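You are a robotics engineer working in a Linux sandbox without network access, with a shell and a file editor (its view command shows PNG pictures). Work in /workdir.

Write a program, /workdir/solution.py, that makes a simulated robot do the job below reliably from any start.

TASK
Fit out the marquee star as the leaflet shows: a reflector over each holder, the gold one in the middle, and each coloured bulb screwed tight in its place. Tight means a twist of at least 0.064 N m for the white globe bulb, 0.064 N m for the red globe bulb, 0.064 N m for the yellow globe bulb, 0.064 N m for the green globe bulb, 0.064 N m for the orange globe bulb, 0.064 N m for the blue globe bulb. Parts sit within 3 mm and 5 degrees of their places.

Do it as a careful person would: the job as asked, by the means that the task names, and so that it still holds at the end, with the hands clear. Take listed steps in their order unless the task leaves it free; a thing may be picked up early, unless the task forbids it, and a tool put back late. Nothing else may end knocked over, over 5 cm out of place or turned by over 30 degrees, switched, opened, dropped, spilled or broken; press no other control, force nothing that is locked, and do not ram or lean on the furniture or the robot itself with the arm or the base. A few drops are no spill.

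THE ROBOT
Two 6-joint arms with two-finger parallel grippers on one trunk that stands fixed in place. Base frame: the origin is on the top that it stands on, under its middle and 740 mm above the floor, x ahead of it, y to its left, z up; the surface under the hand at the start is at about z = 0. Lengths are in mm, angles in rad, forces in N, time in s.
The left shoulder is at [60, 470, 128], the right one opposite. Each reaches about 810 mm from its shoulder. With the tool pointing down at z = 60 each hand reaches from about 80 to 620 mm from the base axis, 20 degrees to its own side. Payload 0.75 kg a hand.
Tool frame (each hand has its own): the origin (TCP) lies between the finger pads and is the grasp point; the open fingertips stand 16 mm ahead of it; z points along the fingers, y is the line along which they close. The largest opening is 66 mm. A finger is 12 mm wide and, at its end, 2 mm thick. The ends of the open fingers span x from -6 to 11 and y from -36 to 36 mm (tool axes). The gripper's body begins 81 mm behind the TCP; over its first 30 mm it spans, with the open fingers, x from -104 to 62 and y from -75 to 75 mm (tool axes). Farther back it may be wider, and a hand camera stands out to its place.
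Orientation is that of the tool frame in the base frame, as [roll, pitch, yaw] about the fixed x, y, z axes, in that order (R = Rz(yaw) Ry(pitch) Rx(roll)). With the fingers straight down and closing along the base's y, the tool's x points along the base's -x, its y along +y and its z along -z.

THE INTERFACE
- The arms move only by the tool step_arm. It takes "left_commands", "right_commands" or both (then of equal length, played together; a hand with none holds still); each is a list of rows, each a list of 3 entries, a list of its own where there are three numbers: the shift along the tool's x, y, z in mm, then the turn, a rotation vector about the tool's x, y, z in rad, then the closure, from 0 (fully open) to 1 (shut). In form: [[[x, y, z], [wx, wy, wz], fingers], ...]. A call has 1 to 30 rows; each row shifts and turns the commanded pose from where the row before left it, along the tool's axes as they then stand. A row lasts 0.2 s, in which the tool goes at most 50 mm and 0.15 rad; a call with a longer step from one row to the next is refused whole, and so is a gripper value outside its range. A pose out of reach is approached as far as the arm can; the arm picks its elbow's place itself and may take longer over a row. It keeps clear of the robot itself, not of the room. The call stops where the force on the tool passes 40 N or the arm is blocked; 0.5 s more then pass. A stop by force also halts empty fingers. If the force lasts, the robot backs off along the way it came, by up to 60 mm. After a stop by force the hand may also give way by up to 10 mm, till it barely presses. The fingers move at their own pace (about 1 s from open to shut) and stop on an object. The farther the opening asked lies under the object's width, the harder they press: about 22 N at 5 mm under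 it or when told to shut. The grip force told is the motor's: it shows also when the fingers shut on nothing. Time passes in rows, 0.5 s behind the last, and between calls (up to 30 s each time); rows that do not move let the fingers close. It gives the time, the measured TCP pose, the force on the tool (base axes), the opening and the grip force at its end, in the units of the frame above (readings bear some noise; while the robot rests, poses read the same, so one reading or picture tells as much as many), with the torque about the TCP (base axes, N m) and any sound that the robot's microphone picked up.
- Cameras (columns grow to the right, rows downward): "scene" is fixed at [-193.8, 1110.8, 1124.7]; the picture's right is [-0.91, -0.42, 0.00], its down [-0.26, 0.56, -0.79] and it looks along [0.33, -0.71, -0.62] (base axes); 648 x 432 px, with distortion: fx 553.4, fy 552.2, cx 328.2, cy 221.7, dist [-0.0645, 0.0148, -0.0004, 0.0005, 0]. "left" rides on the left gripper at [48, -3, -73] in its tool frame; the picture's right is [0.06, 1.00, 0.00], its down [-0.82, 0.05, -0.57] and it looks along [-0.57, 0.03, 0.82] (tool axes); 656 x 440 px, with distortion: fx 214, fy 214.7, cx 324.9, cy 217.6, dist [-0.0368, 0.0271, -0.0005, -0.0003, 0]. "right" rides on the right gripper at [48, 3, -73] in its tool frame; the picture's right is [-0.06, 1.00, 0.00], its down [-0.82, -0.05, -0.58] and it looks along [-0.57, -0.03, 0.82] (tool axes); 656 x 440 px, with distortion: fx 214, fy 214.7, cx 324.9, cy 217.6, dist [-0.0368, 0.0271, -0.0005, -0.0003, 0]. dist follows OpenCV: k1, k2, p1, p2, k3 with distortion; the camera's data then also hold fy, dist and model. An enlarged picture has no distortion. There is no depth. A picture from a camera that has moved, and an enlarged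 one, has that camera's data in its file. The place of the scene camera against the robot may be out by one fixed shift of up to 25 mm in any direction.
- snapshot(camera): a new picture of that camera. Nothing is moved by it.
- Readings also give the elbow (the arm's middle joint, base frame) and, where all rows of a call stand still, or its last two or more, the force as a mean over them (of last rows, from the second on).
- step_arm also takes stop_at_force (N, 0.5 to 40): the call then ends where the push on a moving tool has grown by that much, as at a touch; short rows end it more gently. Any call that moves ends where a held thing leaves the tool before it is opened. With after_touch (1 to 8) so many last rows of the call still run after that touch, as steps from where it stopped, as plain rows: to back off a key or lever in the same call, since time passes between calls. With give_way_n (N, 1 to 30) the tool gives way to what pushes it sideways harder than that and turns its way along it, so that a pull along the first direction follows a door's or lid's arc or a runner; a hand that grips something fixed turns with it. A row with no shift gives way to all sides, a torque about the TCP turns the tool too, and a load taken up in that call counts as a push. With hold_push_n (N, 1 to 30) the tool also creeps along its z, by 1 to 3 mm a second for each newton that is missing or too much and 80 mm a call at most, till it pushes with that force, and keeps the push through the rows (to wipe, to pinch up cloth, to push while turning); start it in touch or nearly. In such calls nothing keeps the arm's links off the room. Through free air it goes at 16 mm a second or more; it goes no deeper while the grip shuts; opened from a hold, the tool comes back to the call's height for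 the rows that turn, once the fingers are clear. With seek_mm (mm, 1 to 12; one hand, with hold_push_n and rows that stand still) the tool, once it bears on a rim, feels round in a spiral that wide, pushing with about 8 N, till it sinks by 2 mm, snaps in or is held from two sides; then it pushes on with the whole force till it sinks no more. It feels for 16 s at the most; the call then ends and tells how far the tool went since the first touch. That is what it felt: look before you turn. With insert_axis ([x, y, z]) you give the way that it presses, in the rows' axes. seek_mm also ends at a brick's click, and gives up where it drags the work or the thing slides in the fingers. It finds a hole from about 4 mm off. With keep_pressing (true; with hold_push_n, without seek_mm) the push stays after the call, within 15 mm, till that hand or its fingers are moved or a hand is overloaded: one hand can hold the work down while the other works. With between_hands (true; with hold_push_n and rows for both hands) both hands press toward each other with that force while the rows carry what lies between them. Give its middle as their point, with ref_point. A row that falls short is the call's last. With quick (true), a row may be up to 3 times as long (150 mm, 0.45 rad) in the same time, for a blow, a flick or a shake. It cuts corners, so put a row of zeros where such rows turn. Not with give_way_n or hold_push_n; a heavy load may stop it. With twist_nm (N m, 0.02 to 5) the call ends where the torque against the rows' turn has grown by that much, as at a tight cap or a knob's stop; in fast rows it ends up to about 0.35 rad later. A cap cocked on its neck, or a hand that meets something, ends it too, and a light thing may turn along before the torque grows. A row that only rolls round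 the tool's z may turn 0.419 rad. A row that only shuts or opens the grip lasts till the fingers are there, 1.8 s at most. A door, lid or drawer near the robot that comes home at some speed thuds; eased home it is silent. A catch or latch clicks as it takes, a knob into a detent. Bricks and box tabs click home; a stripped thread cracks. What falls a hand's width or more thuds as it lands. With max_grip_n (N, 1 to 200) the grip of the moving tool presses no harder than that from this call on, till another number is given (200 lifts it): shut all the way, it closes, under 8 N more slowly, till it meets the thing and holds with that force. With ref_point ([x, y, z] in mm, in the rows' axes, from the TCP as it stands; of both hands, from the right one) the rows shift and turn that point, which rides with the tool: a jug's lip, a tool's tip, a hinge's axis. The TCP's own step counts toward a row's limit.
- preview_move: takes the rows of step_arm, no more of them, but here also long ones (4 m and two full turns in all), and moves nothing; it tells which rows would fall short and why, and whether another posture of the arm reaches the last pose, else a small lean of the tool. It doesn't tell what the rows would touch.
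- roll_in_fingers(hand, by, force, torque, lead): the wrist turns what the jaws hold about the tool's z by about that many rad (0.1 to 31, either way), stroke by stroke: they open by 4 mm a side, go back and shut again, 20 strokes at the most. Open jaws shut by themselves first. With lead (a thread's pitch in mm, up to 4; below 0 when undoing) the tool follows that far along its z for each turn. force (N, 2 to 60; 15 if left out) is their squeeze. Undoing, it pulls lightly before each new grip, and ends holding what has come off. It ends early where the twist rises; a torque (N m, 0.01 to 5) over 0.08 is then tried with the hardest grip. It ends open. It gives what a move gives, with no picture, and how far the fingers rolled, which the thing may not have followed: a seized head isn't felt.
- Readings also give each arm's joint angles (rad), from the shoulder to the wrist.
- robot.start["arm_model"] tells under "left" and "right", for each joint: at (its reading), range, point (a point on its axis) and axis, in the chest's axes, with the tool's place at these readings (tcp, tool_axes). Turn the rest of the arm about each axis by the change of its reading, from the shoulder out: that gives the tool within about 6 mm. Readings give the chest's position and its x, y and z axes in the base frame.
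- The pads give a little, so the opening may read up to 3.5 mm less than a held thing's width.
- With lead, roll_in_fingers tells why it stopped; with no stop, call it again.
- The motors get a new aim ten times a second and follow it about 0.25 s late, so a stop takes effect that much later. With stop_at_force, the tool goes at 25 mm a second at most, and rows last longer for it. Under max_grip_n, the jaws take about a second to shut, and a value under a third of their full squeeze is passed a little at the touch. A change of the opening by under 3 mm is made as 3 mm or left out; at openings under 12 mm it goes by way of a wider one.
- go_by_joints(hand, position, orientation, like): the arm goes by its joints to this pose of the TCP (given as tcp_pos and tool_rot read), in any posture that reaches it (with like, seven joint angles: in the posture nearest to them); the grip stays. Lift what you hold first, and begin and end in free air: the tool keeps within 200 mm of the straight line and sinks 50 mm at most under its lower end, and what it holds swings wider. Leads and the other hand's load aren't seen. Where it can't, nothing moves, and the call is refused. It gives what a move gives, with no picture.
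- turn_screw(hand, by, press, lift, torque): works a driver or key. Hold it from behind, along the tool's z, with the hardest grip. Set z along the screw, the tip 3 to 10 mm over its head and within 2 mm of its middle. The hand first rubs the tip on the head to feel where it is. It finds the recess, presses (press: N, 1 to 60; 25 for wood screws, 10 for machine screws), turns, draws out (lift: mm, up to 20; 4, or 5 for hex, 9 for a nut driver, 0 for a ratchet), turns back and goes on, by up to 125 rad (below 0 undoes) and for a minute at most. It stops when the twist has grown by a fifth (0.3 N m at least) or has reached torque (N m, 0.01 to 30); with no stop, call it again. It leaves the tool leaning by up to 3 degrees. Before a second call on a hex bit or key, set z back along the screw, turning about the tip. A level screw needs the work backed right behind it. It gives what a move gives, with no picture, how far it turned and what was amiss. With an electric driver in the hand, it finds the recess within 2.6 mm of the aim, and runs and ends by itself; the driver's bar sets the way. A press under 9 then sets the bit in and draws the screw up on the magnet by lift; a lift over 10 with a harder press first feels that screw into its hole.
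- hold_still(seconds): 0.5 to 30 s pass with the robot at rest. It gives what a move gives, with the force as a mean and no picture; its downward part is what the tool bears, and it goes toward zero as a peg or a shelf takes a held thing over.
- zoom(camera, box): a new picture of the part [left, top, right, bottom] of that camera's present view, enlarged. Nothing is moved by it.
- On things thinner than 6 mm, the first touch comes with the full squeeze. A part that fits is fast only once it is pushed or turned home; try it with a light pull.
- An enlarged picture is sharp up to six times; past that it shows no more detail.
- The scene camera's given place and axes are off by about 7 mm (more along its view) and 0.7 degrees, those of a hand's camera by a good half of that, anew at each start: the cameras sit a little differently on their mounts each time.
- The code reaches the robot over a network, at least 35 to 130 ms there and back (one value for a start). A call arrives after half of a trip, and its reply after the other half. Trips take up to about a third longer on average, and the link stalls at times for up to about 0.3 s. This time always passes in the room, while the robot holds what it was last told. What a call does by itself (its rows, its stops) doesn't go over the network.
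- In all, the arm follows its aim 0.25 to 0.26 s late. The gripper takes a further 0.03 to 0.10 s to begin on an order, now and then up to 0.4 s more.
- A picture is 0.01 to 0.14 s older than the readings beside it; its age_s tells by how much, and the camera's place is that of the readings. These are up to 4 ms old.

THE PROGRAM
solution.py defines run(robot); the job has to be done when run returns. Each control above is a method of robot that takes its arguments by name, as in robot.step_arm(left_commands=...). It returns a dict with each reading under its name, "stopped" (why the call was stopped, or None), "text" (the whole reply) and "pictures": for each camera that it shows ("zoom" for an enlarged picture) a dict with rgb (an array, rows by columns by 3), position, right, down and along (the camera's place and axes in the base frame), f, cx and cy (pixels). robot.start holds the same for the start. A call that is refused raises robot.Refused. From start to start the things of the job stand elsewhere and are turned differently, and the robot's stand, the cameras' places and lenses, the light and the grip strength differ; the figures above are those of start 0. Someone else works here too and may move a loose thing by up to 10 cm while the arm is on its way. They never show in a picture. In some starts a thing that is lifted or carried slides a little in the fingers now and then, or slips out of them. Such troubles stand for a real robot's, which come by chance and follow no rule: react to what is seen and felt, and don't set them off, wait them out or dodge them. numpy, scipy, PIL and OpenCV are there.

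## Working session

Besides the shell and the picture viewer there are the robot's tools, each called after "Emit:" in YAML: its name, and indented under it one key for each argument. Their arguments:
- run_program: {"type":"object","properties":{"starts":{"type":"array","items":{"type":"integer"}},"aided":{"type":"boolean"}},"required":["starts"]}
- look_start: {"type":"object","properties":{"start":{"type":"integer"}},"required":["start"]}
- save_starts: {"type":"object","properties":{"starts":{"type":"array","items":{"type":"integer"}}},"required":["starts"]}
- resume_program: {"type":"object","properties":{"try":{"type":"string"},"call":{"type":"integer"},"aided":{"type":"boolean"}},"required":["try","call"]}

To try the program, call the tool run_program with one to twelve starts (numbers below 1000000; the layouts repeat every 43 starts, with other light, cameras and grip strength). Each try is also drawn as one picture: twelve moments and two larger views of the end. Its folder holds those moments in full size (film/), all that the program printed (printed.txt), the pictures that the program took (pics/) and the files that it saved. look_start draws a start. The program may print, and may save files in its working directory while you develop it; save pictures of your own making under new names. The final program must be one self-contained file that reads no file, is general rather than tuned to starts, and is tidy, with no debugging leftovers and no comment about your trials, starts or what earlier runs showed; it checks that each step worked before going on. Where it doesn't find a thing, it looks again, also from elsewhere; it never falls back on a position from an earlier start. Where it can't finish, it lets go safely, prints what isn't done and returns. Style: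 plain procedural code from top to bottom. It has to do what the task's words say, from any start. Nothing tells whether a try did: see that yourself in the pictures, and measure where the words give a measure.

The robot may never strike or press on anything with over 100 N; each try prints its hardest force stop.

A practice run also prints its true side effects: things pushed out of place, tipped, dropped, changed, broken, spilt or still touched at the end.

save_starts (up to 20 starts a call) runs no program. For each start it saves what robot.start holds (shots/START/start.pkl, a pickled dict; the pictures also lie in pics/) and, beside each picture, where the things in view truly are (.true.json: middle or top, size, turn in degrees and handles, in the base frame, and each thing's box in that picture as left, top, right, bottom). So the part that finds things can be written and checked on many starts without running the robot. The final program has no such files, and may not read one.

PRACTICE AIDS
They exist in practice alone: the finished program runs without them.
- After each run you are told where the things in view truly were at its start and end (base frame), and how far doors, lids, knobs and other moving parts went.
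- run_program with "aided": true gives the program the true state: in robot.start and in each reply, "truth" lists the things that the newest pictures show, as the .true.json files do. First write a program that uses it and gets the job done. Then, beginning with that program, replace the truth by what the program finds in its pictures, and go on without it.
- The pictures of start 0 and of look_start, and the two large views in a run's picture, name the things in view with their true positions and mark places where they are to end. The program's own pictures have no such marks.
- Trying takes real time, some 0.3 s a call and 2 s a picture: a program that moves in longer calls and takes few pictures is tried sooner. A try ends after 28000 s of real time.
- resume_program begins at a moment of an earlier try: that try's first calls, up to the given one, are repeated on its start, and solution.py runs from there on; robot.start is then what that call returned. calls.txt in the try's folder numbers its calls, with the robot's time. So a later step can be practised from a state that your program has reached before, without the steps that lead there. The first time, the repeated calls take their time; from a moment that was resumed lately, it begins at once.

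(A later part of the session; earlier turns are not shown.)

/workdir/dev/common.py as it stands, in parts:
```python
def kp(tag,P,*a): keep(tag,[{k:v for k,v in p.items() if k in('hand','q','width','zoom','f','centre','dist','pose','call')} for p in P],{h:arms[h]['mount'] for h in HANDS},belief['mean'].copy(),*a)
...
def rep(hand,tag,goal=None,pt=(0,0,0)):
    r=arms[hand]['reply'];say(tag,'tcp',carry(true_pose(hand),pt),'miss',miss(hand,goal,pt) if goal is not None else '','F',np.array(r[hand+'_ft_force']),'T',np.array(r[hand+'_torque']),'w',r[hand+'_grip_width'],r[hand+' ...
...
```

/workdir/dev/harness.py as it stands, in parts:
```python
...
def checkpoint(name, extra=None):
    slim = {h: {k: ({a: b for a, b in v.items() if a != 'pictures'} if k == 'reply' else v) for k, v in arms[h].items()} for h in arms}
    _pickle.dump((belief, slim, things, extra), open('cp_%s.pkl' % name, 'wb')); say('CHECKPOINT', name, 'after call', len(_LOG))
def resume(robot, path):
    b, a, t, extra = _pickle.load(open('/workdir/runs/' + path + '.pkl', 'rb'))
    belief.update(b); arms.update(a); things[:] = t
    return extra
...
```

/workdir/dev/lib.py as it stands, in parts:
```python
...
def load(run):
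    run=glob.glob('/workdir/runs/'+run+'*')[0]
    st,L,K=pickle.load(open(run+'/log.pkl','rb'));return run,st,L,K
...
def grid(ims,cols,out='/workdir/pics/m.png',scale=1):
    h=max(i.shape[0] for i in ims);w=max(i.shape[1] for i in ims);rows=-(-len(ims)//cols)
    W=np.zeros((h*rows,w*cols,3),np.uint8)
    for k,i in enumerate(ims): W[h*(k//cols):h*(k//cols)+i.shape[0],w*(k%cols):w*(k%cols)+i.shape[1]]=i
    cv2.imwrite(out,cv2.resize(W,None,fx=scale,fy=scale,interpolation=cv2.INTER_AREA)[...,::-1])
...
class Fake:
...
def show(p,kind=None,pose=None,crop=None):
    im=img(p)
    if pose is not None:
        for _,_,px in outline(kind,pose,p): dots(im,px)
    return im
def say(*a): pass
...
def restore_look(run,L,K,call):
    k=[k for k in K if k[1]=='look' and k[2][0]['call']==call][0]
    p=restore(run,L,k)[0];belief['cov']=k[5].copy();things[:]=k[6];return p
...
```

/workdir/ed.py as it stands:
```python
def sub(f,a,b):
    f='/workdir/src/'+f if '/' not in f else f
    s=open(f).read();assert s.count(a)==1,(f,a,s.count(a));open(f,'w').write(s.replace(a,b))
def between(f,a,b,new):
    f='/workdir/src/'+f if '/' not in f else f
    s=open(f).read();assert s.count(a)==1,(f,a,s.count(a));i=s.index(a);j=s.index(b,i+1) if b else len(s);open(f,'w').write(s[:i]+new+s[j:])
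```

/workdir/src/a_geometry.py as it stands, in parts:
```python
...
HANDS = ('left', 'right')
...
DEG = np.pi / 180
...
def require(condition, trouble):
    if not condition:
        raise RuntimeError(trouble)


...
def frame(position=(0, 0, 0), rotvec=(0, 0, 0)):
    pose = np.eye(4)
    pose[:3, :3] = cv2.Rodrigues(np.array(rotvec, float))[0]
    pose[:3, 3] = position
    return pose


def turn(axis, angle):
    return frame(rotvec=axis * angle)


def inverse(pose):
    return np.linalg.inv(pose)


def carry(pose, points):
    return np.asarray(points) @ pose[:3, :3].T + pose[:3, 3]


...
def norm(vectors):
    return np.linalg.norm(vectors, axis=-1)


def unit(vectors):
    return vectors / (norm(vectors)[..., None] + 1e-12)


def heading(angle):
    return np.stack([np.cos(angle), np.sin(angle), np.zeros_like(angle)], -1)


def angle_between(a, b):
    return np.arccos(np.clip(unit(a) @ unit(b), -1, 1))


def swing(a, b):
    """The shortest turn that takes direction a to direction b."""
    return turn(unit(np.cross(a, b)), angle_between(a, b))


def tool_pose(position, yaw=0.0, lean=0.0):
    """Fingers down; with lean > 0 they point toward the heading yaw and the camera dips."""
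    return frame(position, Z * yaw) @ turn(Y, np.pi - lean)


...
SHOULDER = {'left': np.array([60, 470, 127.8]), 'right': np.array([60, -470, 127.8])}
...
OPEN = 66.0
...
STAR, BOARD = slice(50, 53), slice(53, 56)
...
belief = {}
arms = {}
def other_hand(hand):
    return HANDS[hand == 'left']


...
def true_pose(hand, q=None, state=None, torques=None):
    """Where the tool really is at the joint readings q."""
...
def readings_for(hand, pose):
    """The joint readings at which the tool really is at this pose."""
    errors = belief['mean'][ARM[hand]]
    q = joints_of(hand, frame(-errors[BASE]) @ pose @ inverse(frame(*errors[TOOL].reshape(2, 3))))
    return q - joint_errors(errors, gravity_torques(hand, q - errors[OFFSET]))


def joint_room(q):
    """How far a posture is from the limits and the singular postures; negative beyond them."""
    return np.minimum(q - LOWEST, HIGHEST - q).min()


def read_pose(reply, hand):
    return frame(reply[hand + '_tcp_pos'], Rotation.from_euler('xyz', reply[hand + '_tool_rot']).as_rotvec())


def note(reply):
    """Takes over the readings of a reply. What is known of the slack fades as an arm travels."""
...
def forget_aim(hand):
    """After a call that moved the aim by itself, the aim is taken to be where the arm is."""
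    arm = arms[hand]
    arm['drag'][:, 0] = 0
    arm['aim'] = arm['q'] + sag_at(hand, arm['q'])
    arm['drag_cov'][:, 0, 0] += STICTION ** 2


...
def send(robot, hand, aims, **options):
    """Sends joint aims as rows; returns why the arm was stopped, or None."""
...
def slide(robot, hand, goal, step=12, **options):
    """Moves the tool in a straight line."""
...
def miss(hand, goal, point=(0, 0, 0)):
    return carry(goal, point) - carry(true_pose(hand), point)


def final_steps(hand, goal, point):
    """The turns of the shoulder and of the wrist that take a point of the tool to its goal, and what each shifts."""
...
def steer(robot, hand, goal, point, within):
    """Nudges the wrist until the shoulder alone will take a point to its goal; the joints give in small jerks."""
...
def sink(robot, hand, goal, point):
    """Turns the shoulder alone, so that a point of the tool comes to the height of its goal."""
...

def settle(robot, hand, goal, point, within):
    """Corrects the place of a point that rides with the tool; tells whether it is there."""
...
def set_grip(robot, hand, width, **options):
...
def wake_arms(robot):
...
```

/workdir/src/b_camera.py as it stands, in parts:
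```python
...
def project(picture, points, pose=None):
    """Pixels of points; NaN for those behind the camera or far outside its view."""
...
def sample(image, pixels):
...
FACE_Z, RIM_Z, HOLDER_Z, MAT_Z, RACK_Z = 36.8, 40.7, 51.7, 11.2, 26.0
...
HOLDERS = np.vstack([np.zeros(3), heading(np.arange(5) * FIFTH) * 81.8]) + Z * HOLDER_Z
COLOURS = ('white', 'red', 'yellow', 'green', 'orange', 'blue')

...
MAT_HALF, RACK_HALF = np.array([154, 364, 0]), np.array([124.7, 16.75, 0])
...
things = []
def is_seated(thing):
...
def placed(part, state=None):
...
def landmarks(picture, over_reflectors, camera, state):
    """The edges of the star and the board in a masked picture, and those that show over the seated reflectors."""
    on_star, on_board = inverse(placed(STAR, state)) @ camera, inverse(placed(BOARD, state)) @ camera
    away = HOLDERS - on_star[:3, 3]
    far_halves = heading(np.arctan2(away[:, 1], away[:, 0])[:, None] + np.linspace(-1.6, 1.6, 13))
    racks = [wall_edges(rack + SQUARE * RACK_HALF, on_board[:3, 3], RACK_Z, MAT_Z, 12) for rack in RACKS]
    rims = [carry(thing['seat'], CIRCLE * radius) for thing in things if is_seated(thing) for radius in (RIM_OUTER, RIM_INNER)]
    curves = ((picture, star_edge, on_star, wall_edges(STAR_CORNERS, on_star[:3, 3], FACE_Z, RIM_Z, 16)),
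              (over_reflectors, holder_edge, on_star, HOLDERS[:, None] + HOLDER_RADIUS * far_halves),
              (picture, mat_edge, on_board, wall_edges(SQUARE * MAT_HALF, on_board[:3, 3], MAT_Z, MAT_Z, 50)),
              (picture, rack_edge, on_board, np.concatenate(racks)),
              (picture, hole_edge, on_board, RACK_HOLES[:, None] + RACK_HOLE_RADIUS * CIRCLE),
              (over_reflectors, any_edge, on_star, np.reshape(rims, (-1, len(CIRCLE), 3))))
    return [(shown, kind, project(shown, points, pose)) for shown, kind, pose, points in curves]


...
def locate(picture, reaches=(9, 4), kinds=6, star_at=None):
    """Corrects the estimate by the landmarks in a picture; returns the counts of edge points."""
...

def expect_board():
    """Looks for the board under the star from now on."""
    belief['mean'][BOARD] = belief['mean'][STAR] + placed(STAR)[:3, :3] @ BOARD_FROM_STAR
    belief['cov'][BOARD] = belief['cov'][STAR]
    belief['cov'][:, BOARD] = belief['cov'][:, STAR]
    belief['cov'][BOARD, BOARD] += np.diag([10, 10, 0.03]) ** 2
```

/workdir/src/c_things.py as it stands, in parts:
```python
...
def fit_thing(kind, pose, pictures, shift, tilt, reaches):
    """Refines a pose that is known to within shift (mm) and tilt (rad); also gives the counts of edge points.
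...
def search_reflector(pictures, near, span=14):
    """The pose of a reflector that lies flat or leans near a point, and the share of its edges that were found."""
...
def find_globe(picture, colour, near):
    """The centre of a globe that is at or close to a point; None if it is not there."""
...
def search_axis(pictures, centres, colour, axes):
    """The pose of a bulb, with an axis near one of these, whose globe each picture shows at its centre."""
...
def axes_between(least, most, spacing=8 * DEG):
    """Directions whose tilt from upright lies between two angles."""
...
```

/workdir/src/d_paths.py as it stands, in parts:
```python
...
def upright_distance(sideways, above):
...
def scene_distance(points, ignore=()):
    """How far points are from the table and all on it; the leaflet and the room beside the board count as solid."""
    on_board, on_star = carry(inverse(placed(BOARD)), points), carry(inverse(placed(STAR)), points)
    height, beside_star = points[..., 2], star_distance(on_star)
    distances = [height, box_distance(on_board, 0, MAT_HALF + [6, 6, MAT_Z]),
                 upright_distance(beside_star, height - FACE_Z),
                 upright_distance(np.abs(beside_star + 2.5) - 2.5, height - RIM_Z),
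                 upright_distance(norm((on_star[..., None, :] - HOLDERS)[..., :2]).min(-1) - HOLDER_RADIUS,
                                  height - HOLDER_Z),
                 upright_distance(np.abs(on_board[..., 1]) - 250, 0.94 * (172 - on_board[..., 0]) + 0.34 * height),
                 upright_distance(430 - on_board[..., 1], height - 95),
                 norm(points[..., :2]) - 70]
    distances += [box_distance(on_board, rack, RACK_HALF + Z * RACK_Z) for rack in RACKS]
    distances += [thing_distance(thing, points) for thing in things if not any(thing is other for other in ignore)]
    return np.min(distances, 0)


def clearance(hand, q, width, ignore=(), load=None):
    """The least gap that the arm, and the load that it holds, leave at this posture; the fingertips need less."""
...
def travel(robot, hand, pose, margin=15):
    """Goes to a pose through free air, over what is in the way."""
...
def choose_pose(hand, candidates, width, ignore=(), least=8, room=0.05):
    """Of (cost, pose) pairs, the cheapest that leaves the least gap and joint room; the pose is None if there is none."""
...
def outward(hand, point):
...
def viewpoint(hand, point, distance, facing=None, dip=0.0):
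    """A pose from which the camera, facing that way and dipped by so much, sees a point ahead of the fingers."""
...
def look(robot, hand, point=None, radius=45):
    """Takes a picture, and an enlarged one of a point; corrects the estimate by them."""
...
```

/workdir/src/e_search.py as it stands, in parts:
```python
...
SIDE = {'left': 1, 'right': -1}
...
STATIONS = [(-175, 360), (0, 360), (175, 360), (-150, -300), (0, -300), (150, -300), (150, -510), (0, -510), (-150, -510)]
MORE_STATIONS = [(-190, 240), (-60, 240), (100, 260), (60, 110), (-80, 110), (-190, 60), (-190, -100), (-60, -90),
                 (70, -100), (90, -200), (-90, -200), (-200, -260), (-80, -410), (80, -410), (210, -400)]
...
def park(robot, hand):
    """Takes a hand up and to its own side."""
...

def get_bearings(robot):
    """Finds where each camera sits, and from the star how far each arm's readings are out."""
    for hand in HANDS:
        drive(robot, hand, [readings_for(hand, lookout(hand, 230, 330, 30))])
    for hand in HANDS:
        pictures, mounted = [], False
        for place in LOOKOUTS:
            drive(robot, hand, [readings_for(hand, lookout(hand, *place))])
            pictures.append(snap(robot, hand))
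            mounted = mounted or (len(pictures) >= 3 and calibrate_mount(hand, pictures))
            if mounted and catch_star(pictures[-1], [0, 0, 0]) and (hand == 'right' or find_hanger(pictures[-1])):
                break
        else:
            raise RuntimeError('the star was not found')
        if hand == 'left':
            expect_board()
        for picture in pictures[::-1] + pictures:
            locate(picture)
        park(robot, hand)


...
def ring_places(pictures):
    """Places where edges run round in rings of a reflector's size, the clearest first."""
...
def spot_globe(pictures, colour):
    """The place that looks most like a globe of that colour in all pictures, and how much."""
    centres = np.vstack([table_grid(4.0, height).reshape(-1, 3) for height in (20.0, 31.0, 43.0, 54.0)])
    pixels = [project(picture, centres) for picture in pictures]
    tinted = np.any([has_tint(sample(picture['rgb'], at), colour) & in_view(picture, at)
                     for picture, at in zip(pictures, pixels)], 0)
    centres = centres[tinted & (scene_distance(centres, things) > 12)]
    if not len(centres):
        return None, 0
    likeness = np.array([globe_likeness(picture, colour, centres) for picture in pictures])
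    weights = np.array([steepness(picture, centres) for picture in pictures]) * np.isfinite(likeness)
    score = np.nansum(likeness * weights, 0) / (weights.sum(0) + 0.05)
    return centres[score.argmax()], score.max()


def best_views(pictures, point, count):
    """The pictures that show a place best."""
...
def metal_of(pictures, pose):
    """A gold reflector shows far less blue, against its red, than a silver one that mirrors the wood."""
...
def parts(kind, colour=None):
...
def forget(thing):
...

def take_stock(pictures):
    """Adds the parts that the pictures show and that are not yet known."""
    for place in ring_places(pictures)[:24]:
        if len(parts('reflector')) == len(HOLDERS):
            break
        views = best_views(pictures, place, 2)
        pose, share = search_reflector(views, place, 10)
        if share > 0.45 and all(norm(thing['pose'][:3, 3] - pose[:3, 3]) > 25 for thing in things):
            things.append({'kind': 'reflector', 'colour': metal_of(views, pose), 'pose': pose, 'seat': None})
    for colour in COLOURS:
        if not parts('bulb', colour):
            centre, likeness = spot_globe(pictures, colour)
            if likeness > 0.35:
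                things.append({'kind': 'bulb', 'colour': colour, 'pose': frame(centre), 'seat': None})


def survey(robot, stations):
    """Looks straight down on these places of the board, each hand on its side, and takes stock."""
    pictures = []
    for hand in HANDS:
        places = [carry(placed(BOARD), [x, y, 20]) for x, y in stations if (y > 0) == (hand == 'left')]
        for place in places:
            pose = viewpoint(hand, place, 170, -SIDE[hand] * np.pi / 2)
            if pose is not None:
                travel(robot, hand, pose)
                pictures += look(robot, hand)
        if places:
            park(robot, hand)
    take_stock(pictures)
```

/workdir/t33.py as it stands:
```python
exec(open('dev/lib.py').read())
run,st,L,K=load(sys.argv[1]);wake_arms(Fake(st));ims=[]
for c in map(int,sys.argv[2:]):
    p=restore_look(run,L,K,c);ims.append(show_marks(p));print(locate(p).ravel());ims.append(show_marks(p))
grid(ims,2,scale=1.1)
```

View /workdir/pics/m.png

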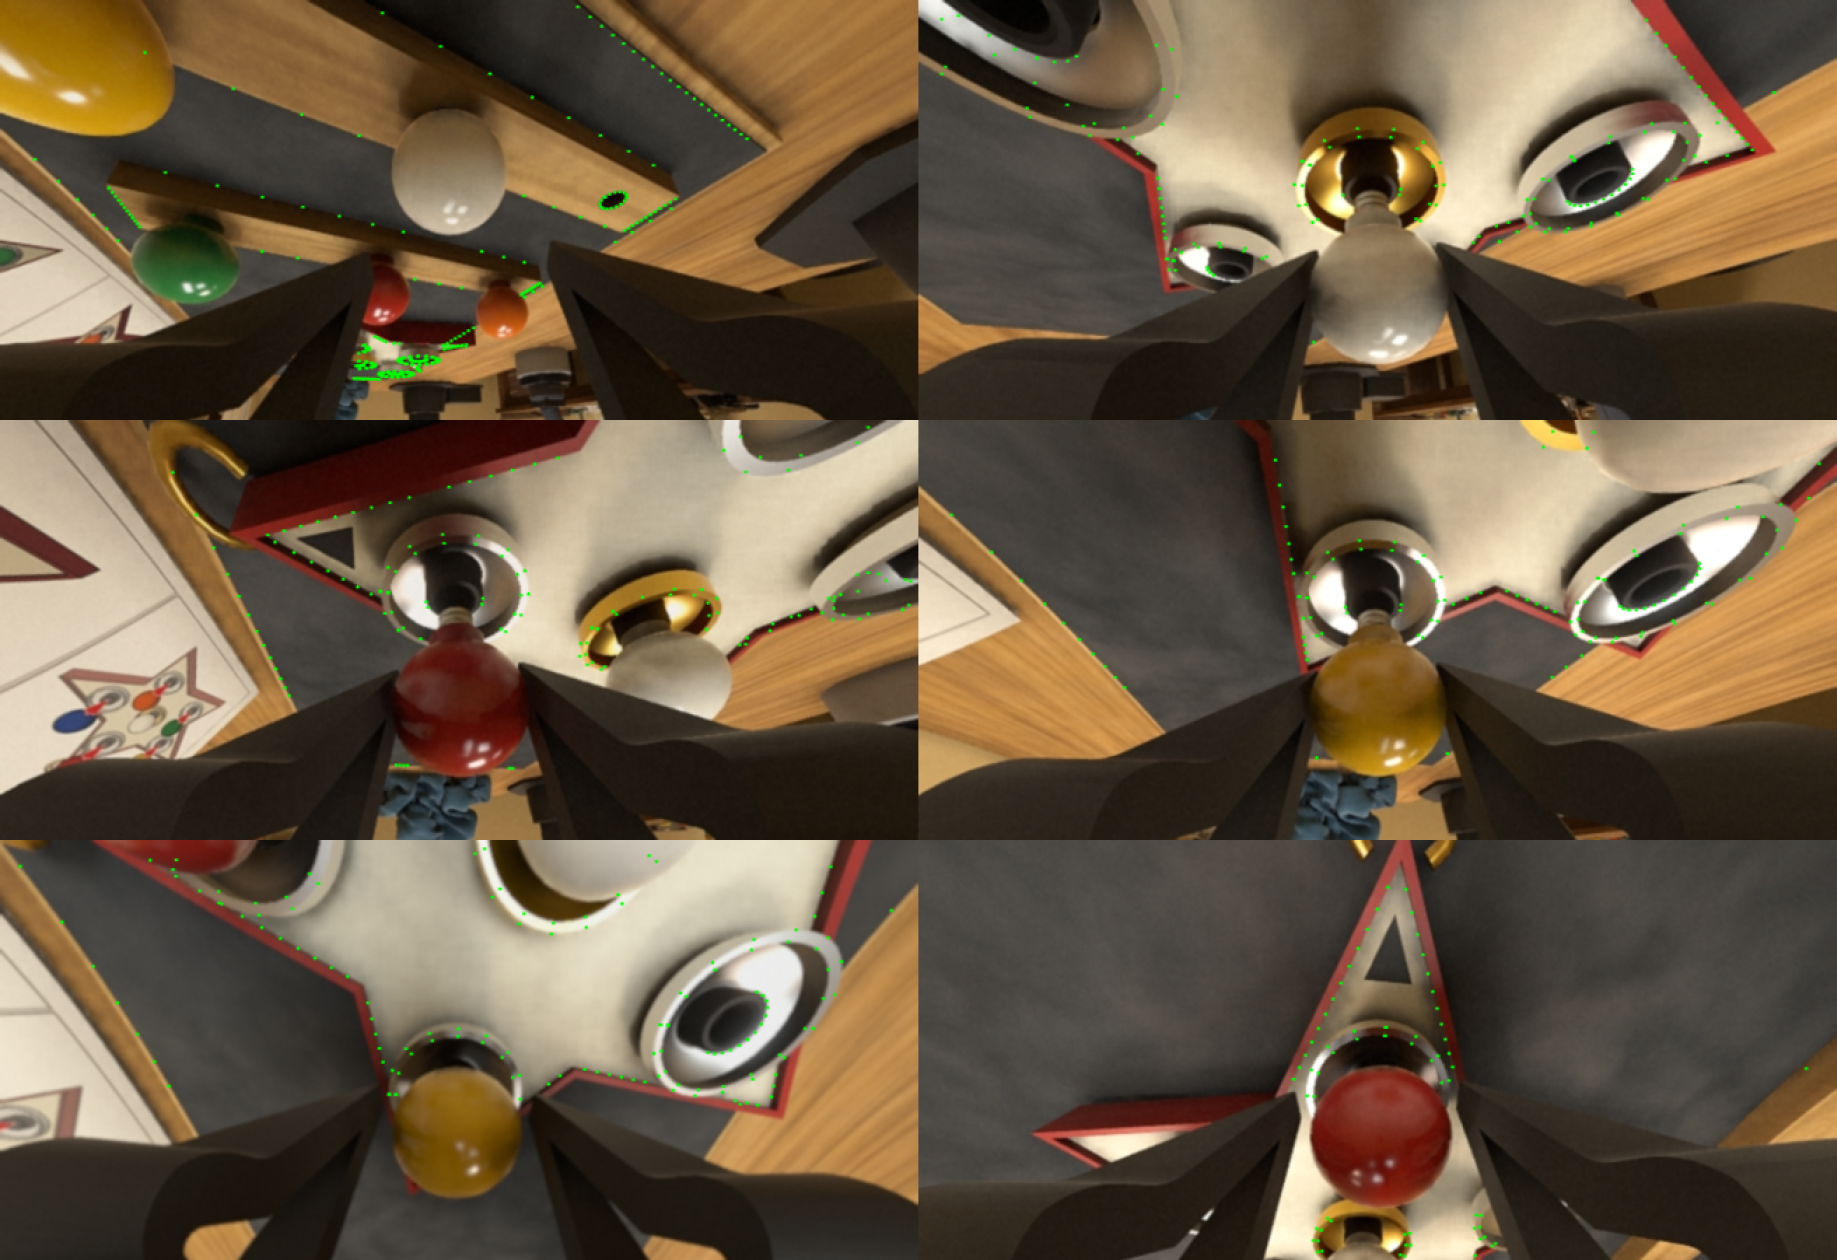

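```bash
cd /workdir; python3 - <<'EOF'
exec(open('dev/lib.py').read())
run,st,L,K=load('020_start17');wake_arms(Fake(st));ims=[]
for c in (352,404,416,30,26):
    ks=[k for k in K if k[1]=='look' and k[2][0]['call']<=c];c=ks[-1][2][0]['call']
    p=restore_look(run,L,K,c);locate(p)
    if len(ims)<4:
      for z in (20,):
        g=np.dstack([*np.mgrid[100:220:.25,-60:60:.25],np.full((480,480),z)]);px=project(p,carry(placed(STAR),g));im=np.uint8(np.clip(sample(p['rgb'],px),0,255));im[::80]=im[:,::80]=(0,255,0);ims.append(im)
print([k[2][0]['call'] for k in K if k[1]=='look'][:12])
p=restore_look(run,L,K,[k[2][0]['call'] for k in K if k[1]=='look' and k[2][0]['call']>118][0])
grid(ims[:2],2)
from tr import things as TT
print([t for t in TT(17) if t['name']=='marquee star'])
EOF
```

```text
[19, 21, 23, 26, 28, 30, 32, 34, 36, 39, 44, 47]
[{'name': 'marquee star', 'centre': [376.0, -47.0, 32.0], 'size': [291.0, 296.0, 41.0], 'yaw': -90.0, 'tilt': 0, 'foot_top_z': [11.0, 52.0], 'box': [276, 209, 372, 282]}]
```

View /workdir/pics/m.png

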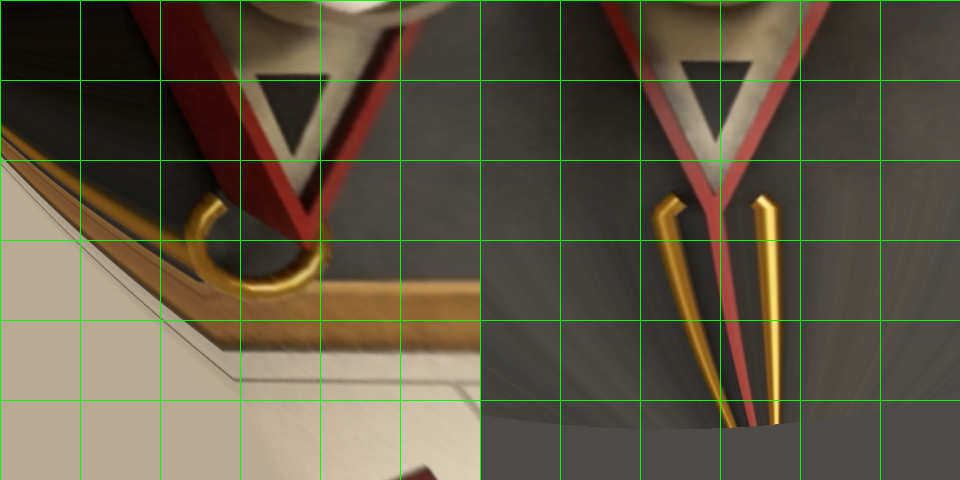

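```bash
cd /workdir; python3 - <<'EOF'
from ed import *
# landmarks: no grazing views of the star
sub('b_camera.py','''    return [(shown, kind, project(shown, points, pose)) for shown, kind, pose, points in curves]
''','''    entries = []
    for shown, kind, pose, points in curves:
        pixels = project(shown, points, pose)
        if pose is on_star:
            pixels[unit(pose[:3, 3] - points)[..., 2] < 0.25] = np.nan
        entries.append((shown, kind, pixels))
    return entries
''')
sub('b_camera.py',"COLOURS = (","HANGER = X * 158\nCOLOURS = (")
sub('b_camera.py','''def expect_board():''','''def doubt_star(shift):
    """Allows for the star having been pushed along by about so many mm."""
    belief['cov'][STAR, STAR] += np.diag([shift, shift, shift / 150]) ** 2


def expect_board():''')
sub('d_paths.py','''                 upright_distance(np.abs(on_board[..., 1]) - 250''','''                 upright_distance(norm((on_star - HANGER)[..., :2]) - 18, height - 32),
                 upright_distance(np.abs(on_board[..., 1]) - 250''')
between('e_search.py','def take_stock',None,'''def take_stock(pictures):
    """Adds the loose parts that the pictures show."""
    for colour in COLOURS:
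        if not parts('bulb', colour):
            centre, likeness = spot_globe(pictures, colour)
            say('spotted', colour, centre, '%.2f' % likeness)  # DEV
            if likeness > 0.35:
                things.append({'kind': 'bulb', 'colour': colour, 'pose': frame(centre), 'seat': None})
    if len(parts('reflector')) == len(HOLDERS):
        return
    fits = [search_reflector(best_views(pictures, place, 2), place, 10) for place in ring_places(pictures)[:24]]
    for pose, share in sorted(fits, key=lambda fit: -fit[1]):
        apart = all(norm(thing['pose'][:3, 3] - pose[:3, 3]) > 20 for thing in things)
        if share > 0.48 and apart and len(parts('reflector')) < len(HOLDERS):
            say('spotted reflector', pose[:3, 3], 'tilt %.0f share %.2f' % (tilt_of(pose) / DEG, share))  # DEV
            metal = metal_of(best_views(pictures, pose[:3, 3], 2), pose)
            things.append({'kind': 'reflector', 'colour': metal, 'pose': pose, 'seat': None})


def survey(robot, stations):
    """Looks straight down on these places of the board, each hand on its side, and takes stock of the loose parts."""
    pictures = []
    for hand in HANDS:
        use(robot, hand)
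        for x, y in stations:
            if (y > 0) == (hand == 'left'):
                pose = viewpoint(hand, carry(placed(BOARD), [x, y, 20]), 170, -SIDE[hand] * np.pi / 2)
                if pose is not None:
                    travel(robot, hand, pose)
                    pictures += look(robot, hand)
    things[:] = [thing for thing in things if thing['seat'] is not None]
    take_stock(pictures)


def loose_parts(robot, kind, colour):
    """The loose parts of that kind and colour; if none is known, the table is searched."""
    for stations in ([], STATIONS, STATIONS + MORE_STATIONS):
        if stations:
            survey(robot, stations)
        found = [thing for thing in parts(kind, colour) if thing['seat'] is None]
        if found:
            return found
    raise RuntimeError('no %s %s was found' % (colour, kind))
''')
sub('e_search.py','''def get_bearings''','''def use(robot, hand):
    """Gets the other hand out of this one's way."""
    other = other_hand(hand)
    if SIDE[other] * true_pose(other)[1, 3] < 250 or true_pose(other)[2, 3] < 150:
        park(robot, other)


def get_bearings''')
sub('a_geometry.py','''def swing(a, b):''','''def tilt_of(pose):
    return angle_between(pose[:3, 2], Z)


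def raised(pose, height):
    return frame(Z * height) @ pose


def swing(a, b):''')
sub('e_search.py','for height in (20.0, 31.0, 43.0, 54.0)','for height in (20.0, 31.0, 43.0, 54.0, 68.0)')
EOF
cat > src/f_handling.py <<'EOF'


# ---------------------------------------------------------------- picking up and setting down

# Per kind of part: the openings to take it and to let it go with, the grip force, and the opening that it then shows.
OPENING = {'reflector': OPEN, 'bulb': 58.0}
RELEASE = {'reflector': 59.0, 'bulb': 52.0}
GRIP_FORCE = {'reflector': 10, 'bulb': 8}
HELD_WIDTH = {'reflector': 49.0, 'bulb': 37.8}
# Heights of the origins over a holder's top: of a seated reflector, and of a bulb set in and screwed home.
REFLECTOR_SEATED, BULB_SET_IN, BULB_HOME = 1.5, 32.8, 25.0
# Places of the board's frame at which a part may be laid down.
RESTING_PLACES = [(x, y, MAT_Z if abs(y) < MAT_HALF[1] else 0) for y in (-267, -440, -480, 200, 250, 300, -160)
                  for x in (0, -60, 60, -110, 110)]


def holder_pose(holder, height=0.0):
    return placed(STAR) @ frame(HOLDERS[holder] + Z * height)


def offset_from(holder, pose):
    """Where a pose's origin is against a holder's top."""
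    return pose[:3, 3] - holder_pose(holder)[:3, 3]


def seat_height(thing):
    return REFLECTOR_SEATED if thing['kind'] == 'reflector' else BULB_SET_IN


def nearest_hand(point):
    return min(HANDS, key=lambda hand: norm(point - SHOULDER[hand]))


def holding(hand, grip, pose, width, ignore, **margins):
    """The cost and pose of the tool that best holds a part, with this grip, at a pose; the part may spin."""
    tools = [pose @ turn(Z, spin) @ inverse(grip) for spin in np.arange(0, 360, 12) * DEG]
    leans = [np.pi - tilt_of(tool) for tool in tools]
    candidates = [(lean / 2, tool) for lean, tool in zip(leans, tools) if lean < 50 * DEG]
    return choose_pose(hand, candidates, width, ignore, **margins)


def plan_grasp(thing, grips, target=None):
    """The cost, hand and tool pose of taking a part by one of the (cost, grip) pairs, so that it can go to a target."""
    kind, best = thing['kind'], (np.inf, None, None)
    for hand in HANDS:
        for cost, grip in grips:
            if cost >= best[0]:
                continue
            more, tool = holding(hand, grip, thing['pose'], OPENING[kind], [thing], least=6)
            if tool is not None and target is not None:
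                more += holding(hand, grip, target, RELEASE[kind], [thing])[0]
            if cost + more < best[0]:
                best = (cost + more, hand, tool)
    return best


def free_places(thing):
    """Points of the board or the table with nothing near, the nearest first."""
    places = carry(placed(BOARD), RESTING_PLACES)
    places = places[scene_distance(places + Z * 38, [thing]) > 34]
    return places[np.argsort(norm(places - thing['pose'][:3, 3]))]


def move_on(robot, hand, goal):
    stopped = slide(robot, hand, goal)
    require(not stopped, stopped)


def refit_reflector(picture, pose):
    """The pose of a reflector that is at this one, or tipped from it, in an enlarged picture; None if it is not there."""
    across = picture['pose'][:3, 0] @ pose[:3, :3]
    for tips in ([0], [-12, 12, -24, 24]):
        fits = [fit_thing('reflector', pose @ turn(across, tip * DEG), [picture], *search) for tip in tips
                for search in ((2, 0.06, (4, 2.5, 1.5, 1, 1)), (4, 0.2, (10, 6, 4, 2.5, 1.5, 1, 1)))]
        found, counts = max(fits, key=lambda fit: fit[1][0, 0])
        say('refit', picture['call'], counts.ravel())  # DEV
        if counts[0, 0] > 0.55 * max(counts[0, 1], 60):
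            return found
    return None


def refit_bulb(picture, pose, colour):
    """The pose of a bulb that is at or near this one in an enlarged picture; None if it is not there."""
    centre = find_globe(picture, colour, pose[:3, 3])
    if centre is None:
        return None
    pose = frame(centre - pose[:3, 3]) @ pose
    found, counts = fit_thing('bulb', pose, [picture], 1, 0.05, (2, 1.2, 1))
    say('refit', picture['call'], counts.ravel())  # DEV
    if counts[1, 0] < 0.6 * counts[1, 1]:
        axes = [pose[:3, :3] @ axis for axis in axes_between(0, 42 * DEG, 6 * DEG)]
        turned, more = search_axis([picture], [centre], colour, axes)
        say('searched', more.ravel(), 'turned by %.1f' % (angle_between(turned[:3, 2], pose[:3, 2]) / DEG))  # DEV
        if more[1, 0] > max(0.6 * more[1, 1], counts[1, 0] + 2):
            found, counts = turned, more
    return found if counts[1, 0] >= 10 else pose


def refit(picture, thing):
    if thing['kind'] == 'reflector':
        return refit_reflector(picture, thing['pose'])
    return refit_bulb(picture, thing['pose'], thing['colour'])


def grips_it(hand, kind):
    return abs(arms[hand]['width'] - HELD_WIDTH[kind]) < 2.5


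def measure_held(robot, hand):
    """Finds how the part lies in the fingers."""
    thing = arms[hand]['held']
    require(grips_it(hand, thing['kind']), 'the part has slipped out')
    middle = carry(true_pose(hand) @ thing['grip'], -Z * 8)
    picture = look(robot, hand, middle, 32)[1]
    pose = refit(picture, thing)
    require(pose is not None, 'the part does not show in the fingers')
    thing.update(pose=pose, grip=inverse(true_pose(hand)) @ pose)
    kp('held', [picture], thing['kind'], thing['colour'], pose); say('grip', thing['grip'][:3, 3], thing['grip'][:3, 2] / DEG, 'tilt %.1f' % (tilt_of(pose) / DEG))  # DEV


def hover(robot, hand, thing, tool):
    """Looks at a part from just above the tool pose that takes it; returns that pose corrected, or None if it needs planning anew."""
    use(robot, hand)
    if abs(arms[hand]['width'] - OPENING[thing['kind']]) > 2:
        set_grip(robot, hand, OPENING[thing['kind']])
    travel(robot, hand, raised(tool, 42))
    before = thing['pose']
    pictures = look(robot, hand, before[:3, 3], 40)
    pose = refit(pictures[1], thing)
    if pose is None and thing['kind'] == 'reflector':
        pose = refit_reflector(pictures[1], search_reflector(pictures[:1], before[:3, 3], 24)[0])
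    kp('hover', pictures[1:], thing['kind'], thing['colour'], pose)  # DEV
    if pose is None:
        forget(thing)
    require(pose is not None, 'the part is no longer where it was')
    thing['pose'], shift = pose, pose[:3, 3] - before[:3, 3]
    say('hover shift', shift, 'turn %.1f' % (angle_between(pose[:3, 2], before[:3, 2]) / DEG))  # DEV
    return frame(shift) @ tool if norm(shift) < 6 and angle_between(pose[:3, 2], before[:3, 2]) < 8 * DEG else None


def pick_up(robot, thing, target, grips, other_grips):
    """Takes a part, by a grip that gets it to the target or else by one of the others, and lifts it; returns the hand."""
    kind = thing['kind']
    for _ in range(4):
        _, hand, tool = plan_grasp(thing, grips, target)
        if hand is None:
            _, hand, tool = plan_grasp(thing, other_grips)
        require(hand, 'the part cannot be got at')
        say('planned', hand, (inverse(tool) @ thing['pose'])[:3, 2] / DEG, 'lean %.0f' % (180 - tilt_of(tool) / DEG))  # DEV
        tool = hover(robot, hand, thing, tool)
        if tool is not None:
            break
    require(tool is not None, 'the part does not look the same twice')
    point = carry(inverse(tool), thing['pose'][:3, 3])
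    move_on(robot, hand, tool)
    settle(robot, hand, tool, point, 1.3)
    rep(hand, 'at part', tool, point)  # DEV
    thing.update(seat=None, grip=inverse(true_pose(hand)) @ thing['pose'])
    thing['grip'][1, 3] = 0
    arms[hand]['held'] = thing
    set_grip(robot, hand, 0, max_grip_n=GRIP_FORCE[kind])
    require(grips_it(hand, kind), 'the fingers did not close on the part')
    move_on(robot, hand, raised(true_pose(hand), 25))
    measure_held(robot, hand)
    return hand


def let_go(robot, hand):
    """Opens the fingers and lifts them clear."""
    arm = arms[hand]
    thing, arm['held'] = arm['held'], None
    thing['pose'] = true_pose(hand) @ thing['grip']
    set_grip(robot, hand, RELEASE[thing['kind']])
    move_on(robot, hand, raised(true_pose(hand), 40))


def put_down(robot, hand, tool):
    """Sets the held part down with the tool at this pose."""
    require(tool is not None, 'there is no room to lay a part down')
    thing = arms[hand]['held']
    travel(robot, hand, raised(tool, 25))
    look(robot, hand)
    move_on(robot, hand, raised(tool, 5))
    sink(robot, hand, raised(tool, -2), thing['grip'][:3, 3])
    rep(hand, 'put down', tool, thing['grip'][:3, 3])  # DEV
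    let_go(robot, hand)


def carry_to(robot, hand, holder, depth):
    """Carries the held part to a little above a holder; tells whether its grip allows that."""
    thing = arms[hand]['held']
    tool = holding(hand, thing['grip'], holder_pose(holder, seat_height(thing)), RELEASE[thing['kind']], [thing],
                   least=4, room=-0.05)[1]
    if tool is None:
        return False
    travel(robot, hand, raised(tool, depth - seat_height(thing) + 20))
    measure_held(robot, hand)
    return True


def tool_over(hand, holder, height):
    """The tool pose nearest to the present one that holds the part upright at this height over a holder."""
    grip = arms[hand]['held']['grip']
    pose = true_pose(hand) @ grip
    upright = swing(pose[:3, 2], Z) @ pose
    upright[:3, 3] = holder_pose(holder, height)[:3, 3]
    return upright @ inverse(grip)


def line_up(robot, hand, holder, depth):
    """Brings the held part's lower end, which lies depth under its origin, just over a holder's mouth."""
    thing = arms[hand]['held']
    for _ in range(10):
        goal, end = tool_over(hand, holder, depth), carry(thing['grip'], -Z * depth)
        error, aside = miss(hand, goal, end), norm(final_steps(hand, goal, end)[2])
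        say('line up', error, 'aside %.2f' % aside)  # DEV
        q = readings_for(hand, goal)
        require(joint_room(q) > -0.1 and clearance(hand, q, arms[hand]['width'], [thing]) > 3, 'the grip no longer serves')
        if tilt_of(thing['pose']) > 2.5 * DEG or aside > 5 or not -12 < error[2] < -1:
            move_on(robot, hand, raised(goal, 8))
        elif aside > 0.95:
            steer(robot, hand, goal, end, 0.75)
        else:
            return
        measure_held(robot, hand)
    raise RuntimeError('the part could not be lined up with its holder')


def lift_again(robot, hand):
    move_on(robot, hand, raised(true_pose(hand), 14))
    measure_held(robot, hand)


# ---------------------------------------------------------------- the reflectors

def reflector_grip(lean):
    """The fingers take a reflector by its outer wall, their tips 11 mm under its rim."""
    pad = np.array([3.5 + 3 * np.sin(lean), 0, 12])
    depth = 11.3 - 5 * np.cos(lean) - (5.5 - 3 * abs(np.sin(lean))) * abs(np.sin(lean))
    return inverse(tool_pose(-Z * depth, 0, lean) @ frame(-pad))


REFLECTOR_GRIPS = [(abs(lean - 10) / 100 + (abs(lean - 10) / 45) ** 3, reflector_grip(lean * DEG))
                   for lean in (10, 0, 20, -10, 28, 35, -20, 42, -30)]


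def plan_laying_flat(hand, reflector):
    """The tool pose that lays the held reflector on a free place."""
    plans = [holding(hand, reflector['grip'], frame(place + Z * BOWL_DEPTH), RELEASE['reflector'], [reflector], least=3)
             for place in free_places(reflector)[:12]]
    return min([(cost + number / 10, tool) for number, (cost, tool) in enumerate(plans)] + [(np.inf, None)],
               key=lambda plan: plan[0])[1]


def put_on(robot, hand, holder):
    """Lowers the held reflector over a holder; tells whether the holder has come through its hole."""
    thing = arms[hand]['held']
    line_up(robot, hand, holder, BOWL_DEPTH)
    end = carry(thing['grip'], -Z * BOWL_DEPTH)
    entry, goal = tool_over(hand, holder, BOWL_DEPTH - 3), tool_over(hand, holder, REFLECTOR_SEATED - 1)
    aim = arms[hand]['aim']
    send(robot, hand, [aim + final_steps(hand, entry, end)[0], aim + sum(final_steps(hand, goal, end)[:2])])
    doubt_star(0.3)
    measure_held(robot, hand)
    offset = offset_from(holder, thing['pose'] @ frame(-Z * BOWL_DEPTH))
    rep(hand, 'put on', goal, end); say('offset', offset, 'tilt %.1f' % (tilt_of(thing['pose']) / DEG))  # DEV
    return offset[2] < -7 and norm(offset[:2]) < 3.5


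def check_seat(picture, reflector, holder):
    """Notes whether a reflector shows seated on a holder, and where."""
    pose = refit_reflector(picture, holder_pose(holder, REFLECTOR_SEATED))
    require(pose is not None, 'the reflector does not show on its holder')
    offset = offset_from(holder, pose)
    say('seated', holder, offset, '%.1f' % (tilt_of(pose) / DEG))  # DEV
    seated = norm(offset[:2]) < 2.5 and offset[2] < REFLECTOR_SEATED + 2.8 and tilt_of(pose) < 4.5 * DEG
    seat = frame(carry(inverse(placed(STAR)), pose[:3, 3])) if seated else None
    things.append(dict(reflector, pose=pose, seat=seat))
    require(seated, 'the reflector is not seated')


def reflector_on(holder):
    return next((thing for thing in things if is_seated(thing) and norm(thing['seat'][:3, 3] - HOLDERS[holder]) < 20), None)


def fit_reflector(robot, holder):
    loose = loose_parts(robot, 'reflector', 'silver' if holder else 'gold')
    target = holder_pose(holder, REFLECTOR_SEATED)
    in_the_way = [thing for thing in loose if thing['pose'][2, 3] > RIM_Z]
    reflector = min(in_the_way or loose, key=lambda thing: min(plan_grasp(thing, REFLECTOR_GRIPS, target)[0],
                                                               9 + plan_grasp(thing, REFLECTOR_GRIPS)[0]))
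    hand = pick_up(robot, reflector, target, REFLECTOR_GRIPS, REFLECTOR_GRIPS)
    require(carry_to(robot, hand, holder, BOWL_DEPTH), 'the grip does not serve')
    for _ in range(3):
        if put_on(robot, hand, holder):
            break
        lift_again(robot, hand)
    else:
        raise RuntimeError('the reflector did not go over its holder')
    let_go(robot, hand)
    forget(reflector)
    check_seat(look(robot, hand, target[:3, 3], 35)[1], reflector, holder)
EOF
python3 - <<'EOF'
import sys;sys.path.insert(0,'/workdir')
from ed import *
between('g_bulbs.py','TIGHT = 0.13','def view_globe','''# A screwing stroke: the wrist's angles at its start and end, and how much farther it may go to finish.
STROKE_START, STROKE_END, FOLLOW_THROUGH = -2.8, 2.1, 0.75
# The rise of the twist that ends a stroke, and the twist that has to show, friction included, on a tight bulb (N m).
TWIST_STOP, TWIST_TIGHT = 0.13, 0.16


''')
between('g_bulbs.py','def free_places','def plan_turning','')
between('g_bulbs.py','def put_down','def set_in','')
between('g_bulbs.py','def insert_bulb',None,'''def insert_bulb(robot, bulb, holder):
    """Takes a bulb to its holder and leaves it standing there, laying it down first if its grip does not serve."""
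    for _ in range(4):
        examine_bulb(robot, bulb)
        hand = pick_up(robot, bulb, holder_pose(holder, BULB_SET_IN), FITTING_GRIPS, TURNING_GRIPS)
        cap = -bulb['grip'][:3, 2]
        if cap[0] > 0.3 and cap[2] > 0.6 and carry_to(robot, hand, holder, CAP_END):
            break
        put_down(robot, hand, plan_turning(hand, bulb))
    else:
        raise RuntimeError('the bulb could not be taken by a grip that fits it')
    for _ in range(4):
        if set_in(robot, hand, holder):
            break
        lift_again(robot, hand)
    else:
        raise RuntimeError('the cap did not go into its holder')
    let_go(robot, hand)
    bulb['seat'] = frame(HOLDERS[holder] + Z * BULB_SET_IN)


def roll(robot, hand, angle, step=0.4, **options):
    """Turns the tool about its own axis; returns why it was stopped, or None."""
    arm = arms[hand]
    count = int(abs(angle) / step) + 1
    rows = [[[0, 0, 0], [0, 0, angle / count], arm['closure']]] * count
    stopped = note(robot.step_arm(**{hand + '_commands': rows}, **options))['stopped']
    arm['aim'] = arm['aim'] + np.eye(6)[5] * angle
    if stopped:
        forget_aim(hand)
    return stopped


def twist_on(hand):
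    """The torque that works against screwing in."""
    reply = arms[hand]['reply']
    return -read_pose(reply, hand)[:3, 2] @ reply[hand + '_torque']


def screwing_pose(hand, centre, wrist):
    """The tool upright round a globe, with its last joint at this angle."""
    pose = tool_pose(centre + Z * 2, outward(hand, centre))
    return pose @ turn(Z, wrist - readings_for(hand, pose)[5])


def above_globe(hand, centre, wrist):
    """A pose over a globe, leaning a little so that the arm reaches it."""
    lean = swing(-Z, heading(outward(hand, centre)) * 0.15 - Z)
    return frame(centre + Z * 42) @ lean @ frame(-centre) @ screwing_pose(hand, centre, wrist)


def globe_height(robot, hand, bulb, holder):
    """How high the globe of a bulb that stands in a holder is over the holder's top."""
    picture = look(robot, hand, bulb['pose'][:3, 3], 32)[1]
    centre = find_globe(picture, bulb['colour'], bulb['pose'][:3, 3])
    offset = np.full(3, np.inf) if centre is None else offset_from(holder, frame(centre))
    kp('on', [picture], bulb['colour'], centre); say('globe on', picture['call'], offset)  # DEV
    standing = norm(offset[:2]) < 4.5 and offset[2] < CAP_END + 1
    if not standing:
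        forget(bulb)
    require(standing, 'the bulb does not stand in its holder')
    bulb['seat'] = frame(HOLDERS[holder] + Z * offset[2])
    return offset[2]


def stroke(robot, hand, holder, height):
    """Grips the globe, turns it on and lets go; tells whether the twist rose to tight.

    A stop on torque sets the wrist back, so a plain turn has to follow, in which the light grip slips."""
    arm = arms[hand]
    goal = screwing_pose(hand, holder_pose(holder, height)[:3, 3], arm['q'][5])
    settle(robot, hand, goal, Z * 2, 1.0)
    rep(hand, 'settled', goal, Z * 2)  # DEV
    set_grip(robot, hand, 0, max_grip_n=10)
    require(grips_it(hand, 'bulb'), 'the fingers did not close on the bulb')
    if height > BULB_SET_IN - 3:
        sink(robot, hand, raised(true_pose(hand), -2.5), Z * 2)
    start, tight = arm['q'][5], False
    stopped = roll(robot, hand, STROKE_END - start, twist_nm=TWIST_STOP)
    rep(hand, 'stroke %.2f' % (arm['q'][5] - start))  # DEV
    if stopped and height < BULB_HOME + 5:
        roll(robot, hand, FOLLOW_THROUGH, 0.1)
        tight = twist_on(hand) > TWIST_TIGHT
        rep(hand, 'twist %.2f' % twist_on(hand))  # DEV
        doubt_star(1.0)
    elif stopped:
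        roll(robot, hand, max(STROKE_START - arm['q'][5], -2.0))
    set_grip(robot, hand, RELEASE['bulb'])
    return tight


def screw_in(robot, bulb, holder):
    """Screws a bulb home stroke by stroke, until the twist has risen and the globe is all the way down."""
    centre = holder_pose(holder, BULB_SET_IN)[:3, 3]
    hand = max(HANDS, key=lambda hand: readings_for(hand, screwing_pose(hand, centre, 0))[2])
    use(robot, hand)
    set_grip(robot, hand, RELEASE['bulb'])
    travel(robot, hand, above_globe(hand, centre, STROKE_START))
    height = globe_height(robot, hand, bulb, holder)
    move_on(robot, hand, screwing_pose(hand, holder_pose(holder, height + 2)[:3, 3], STROKE_START))
    for _ in range(10):
        height = globe_height(robot, hand, bulb, holder)
        if stroke(robot, hand, holder, height) and globe_height(robot, hand, bulb, holder) < BULB_HOME + 2:
            bulb['tight'] = True
            break
        roll(robot, hand, STROKE_START - arms[hand]['q'][5])
    move_on(robot, hand, above_globe(hand, bulb['pose'][:3, 3], arms[hand]['q'][5]))
    require(bulb.get('tight'), 'the bulb did not get tight')


def bulb_in(holder):
    return next((bulb for bulb in parts('bulb', COLOURS[holder]) if bulb['seat'] is not None), None)


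def is_tight(holder):
    return bulb_in(holder) is not None and bulb_in(holder).get('tight', False)


def fit_bulb(robot, holder):
    if bulb_in(holder) is None:
        insert_bulb(robot, loose_parts(robot, 'bulb', COLOURS[holder])[0], holder)
    screw_in(robot, bulb_in(holder), holder)
''')
EOF
cat > src/h_main.py <<'EOF'


# ---------------------------------------------------------------- the job

def free_hand(robot, hand):
    """After a trouble: lays down what the hand still holds, or opens it, and takes it up."""
    arm = arms[hand]
    thing = arm['held']
    if thing is not None:
        set_grip(robot, hand, 0)
        if grips_it(hand, thing['kind']):
            slide(robot, hand, raised(true_pose(hand), 20))
            plan = plan_laying_flat if thing['kind'] == 'reflector' else plan_turning
            put_down(robot, hand, plan(hand, thing))
            return
        forget(thing)
        arm['held'] = None
        set_grip(robot, hand, OPENING[thing['kind']])
    elif arm['closure'] > 0.5:
        set_grip(robot, hand, RELEASE['bulb'])
    height = true_pose(hand)[2, 3]
    if height < 125:
        slide(robot, hand, raised(true_pose(hand), min(130 - height, 50)))


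def attempt(robot, step, *arguments):
    """Runs a step; after a trouble it frees the hands. Tells whether the step went through."""
    try:
        say('===', step.__name__, *arguments)  # DEV
        step(robot, *arguments)
        return True
    except (RuntimeError, robot.Refused) as trouble:
        print('%s: %s' % (step.__name__, trouble))
        say('TROUBLE', step.__name__, trouble)  # DEV
    for hand in HANDS:
        for _ in range(3):
            try:
                free_hand(robot, hand)
                break
            except (RuntimeError, robot.Refused) as trouble:
                print('free_hand: %s' % trouble)
                say('TROUBLE free_hand', trouble)  # DEV
    return False


def bulb_order(holder):
    """The middle bulb first, while there is room round it; then those that stand highest."""
    return holder > 0, -max([bulb['pose'][2, 3] for bulb in parts('bulb', COLOURS[holder])], default=0)


def run(robot):
    wake_arms(robot)
    if attempt(robot, get_bearings):
        for _ in range(4):
            for holder in (0, 5, 1, 4, 2, 3):
                for _ in range(2):
                    if reflector_on(holder) is None:
                        attempt(robot, fit_reflector, holder)
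                        checkpoint('%d' % len(_LOG))  # DEV
        for _ in range(4):
            for holder in sorted(range(len(HOLDERS)), key=bulb_order):
                for _ in range(2):
                    if reflector_on(holder) is not None and not is_tight(holder):
                        attempt(robot, fit_bulb, holder)
                        checkpoint('%d' % len(_LOG))  # DEV
    for hand in HANDS:
        attempt(robot, park, hand)
    for holder, colour in enumerate(COLOURS):
        if reflector_on(holder) is None:
            print('Not done: the reflector for the %s bulb.' % colour)
        if not is_tight(holder):
            print('Not done: the %s bulb.' % colour)
EOF
cat > mk.sh <<'EOF'
#!/bin/bash
./build.sh src/*.py dev/common.py "$@" && python3 -m pyflakes solution.py 2>/dev/null | grep -v "_LOG\|redefinition" | head
EOF
chmod +x mk.sh; ./mk.sh; python3 t32.py 020_start14 | head -3; python3 t33.py 020_start17 235 251 352
```

```text
/workdir/runs/020_start14
[280.25 270.58  22.  ] d 2 [278.93 268.93  27.93] 0 0.81 t 0.3
[ 348.63 -455.92   22.  ] d 602 [ 347.02 -449.71   29.07] 7 0.33 t 0.3
[ 0 15  0  0  9 54 21 64 17 17  0  1]
[25 37  2 27  2  5  0  0  0  0 53 90]
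[10 32  1  6 16 24  0  0  0  0 32 71]
```

```bash
cd /workdir; cat > res.sh <<'EOF'
#!/bin/bash
# res.sh RUN CALL : dev build that resumes from a checkpoint
cat > dev/_res.py <<EOT

def wake_arms(robot): resume(robot,'$1/cp_$2')
def get_bearings(robot): pass
EOT
./mk.sh dev/_res.py
EOF
chmod +x res.sh; cat > sm.py <<'EOF'
import sys,glob,re
for f in sorted(glob.glob('/workdir/runs/%s*/out.txt'%sys.argv[1])):
    L=open(f).read().splitlines();print('---',f.split('/')[-2],L[-1][:12], 'twists',' '.join(re.search(r'twist (\S+)',l)[1] for l in L if '] twist' in l))
    last=''
    for l in L:
        if '===' in l: last=l.split('=== ')[1]
        if 'TROUBLE' in l or 'Error' in l or ('STOPPED' in l and 'torque grew' not in l): print('  ',last,'|',l[:190])
    p=open(f.replace('out.txt','printed.txt')).read()
    if 'Not done' in p: print('   ',' '.join(l for l in p.splitlines() if 'Not done' in l))
EOF
./mk.sh
```

```text
(no output)
```

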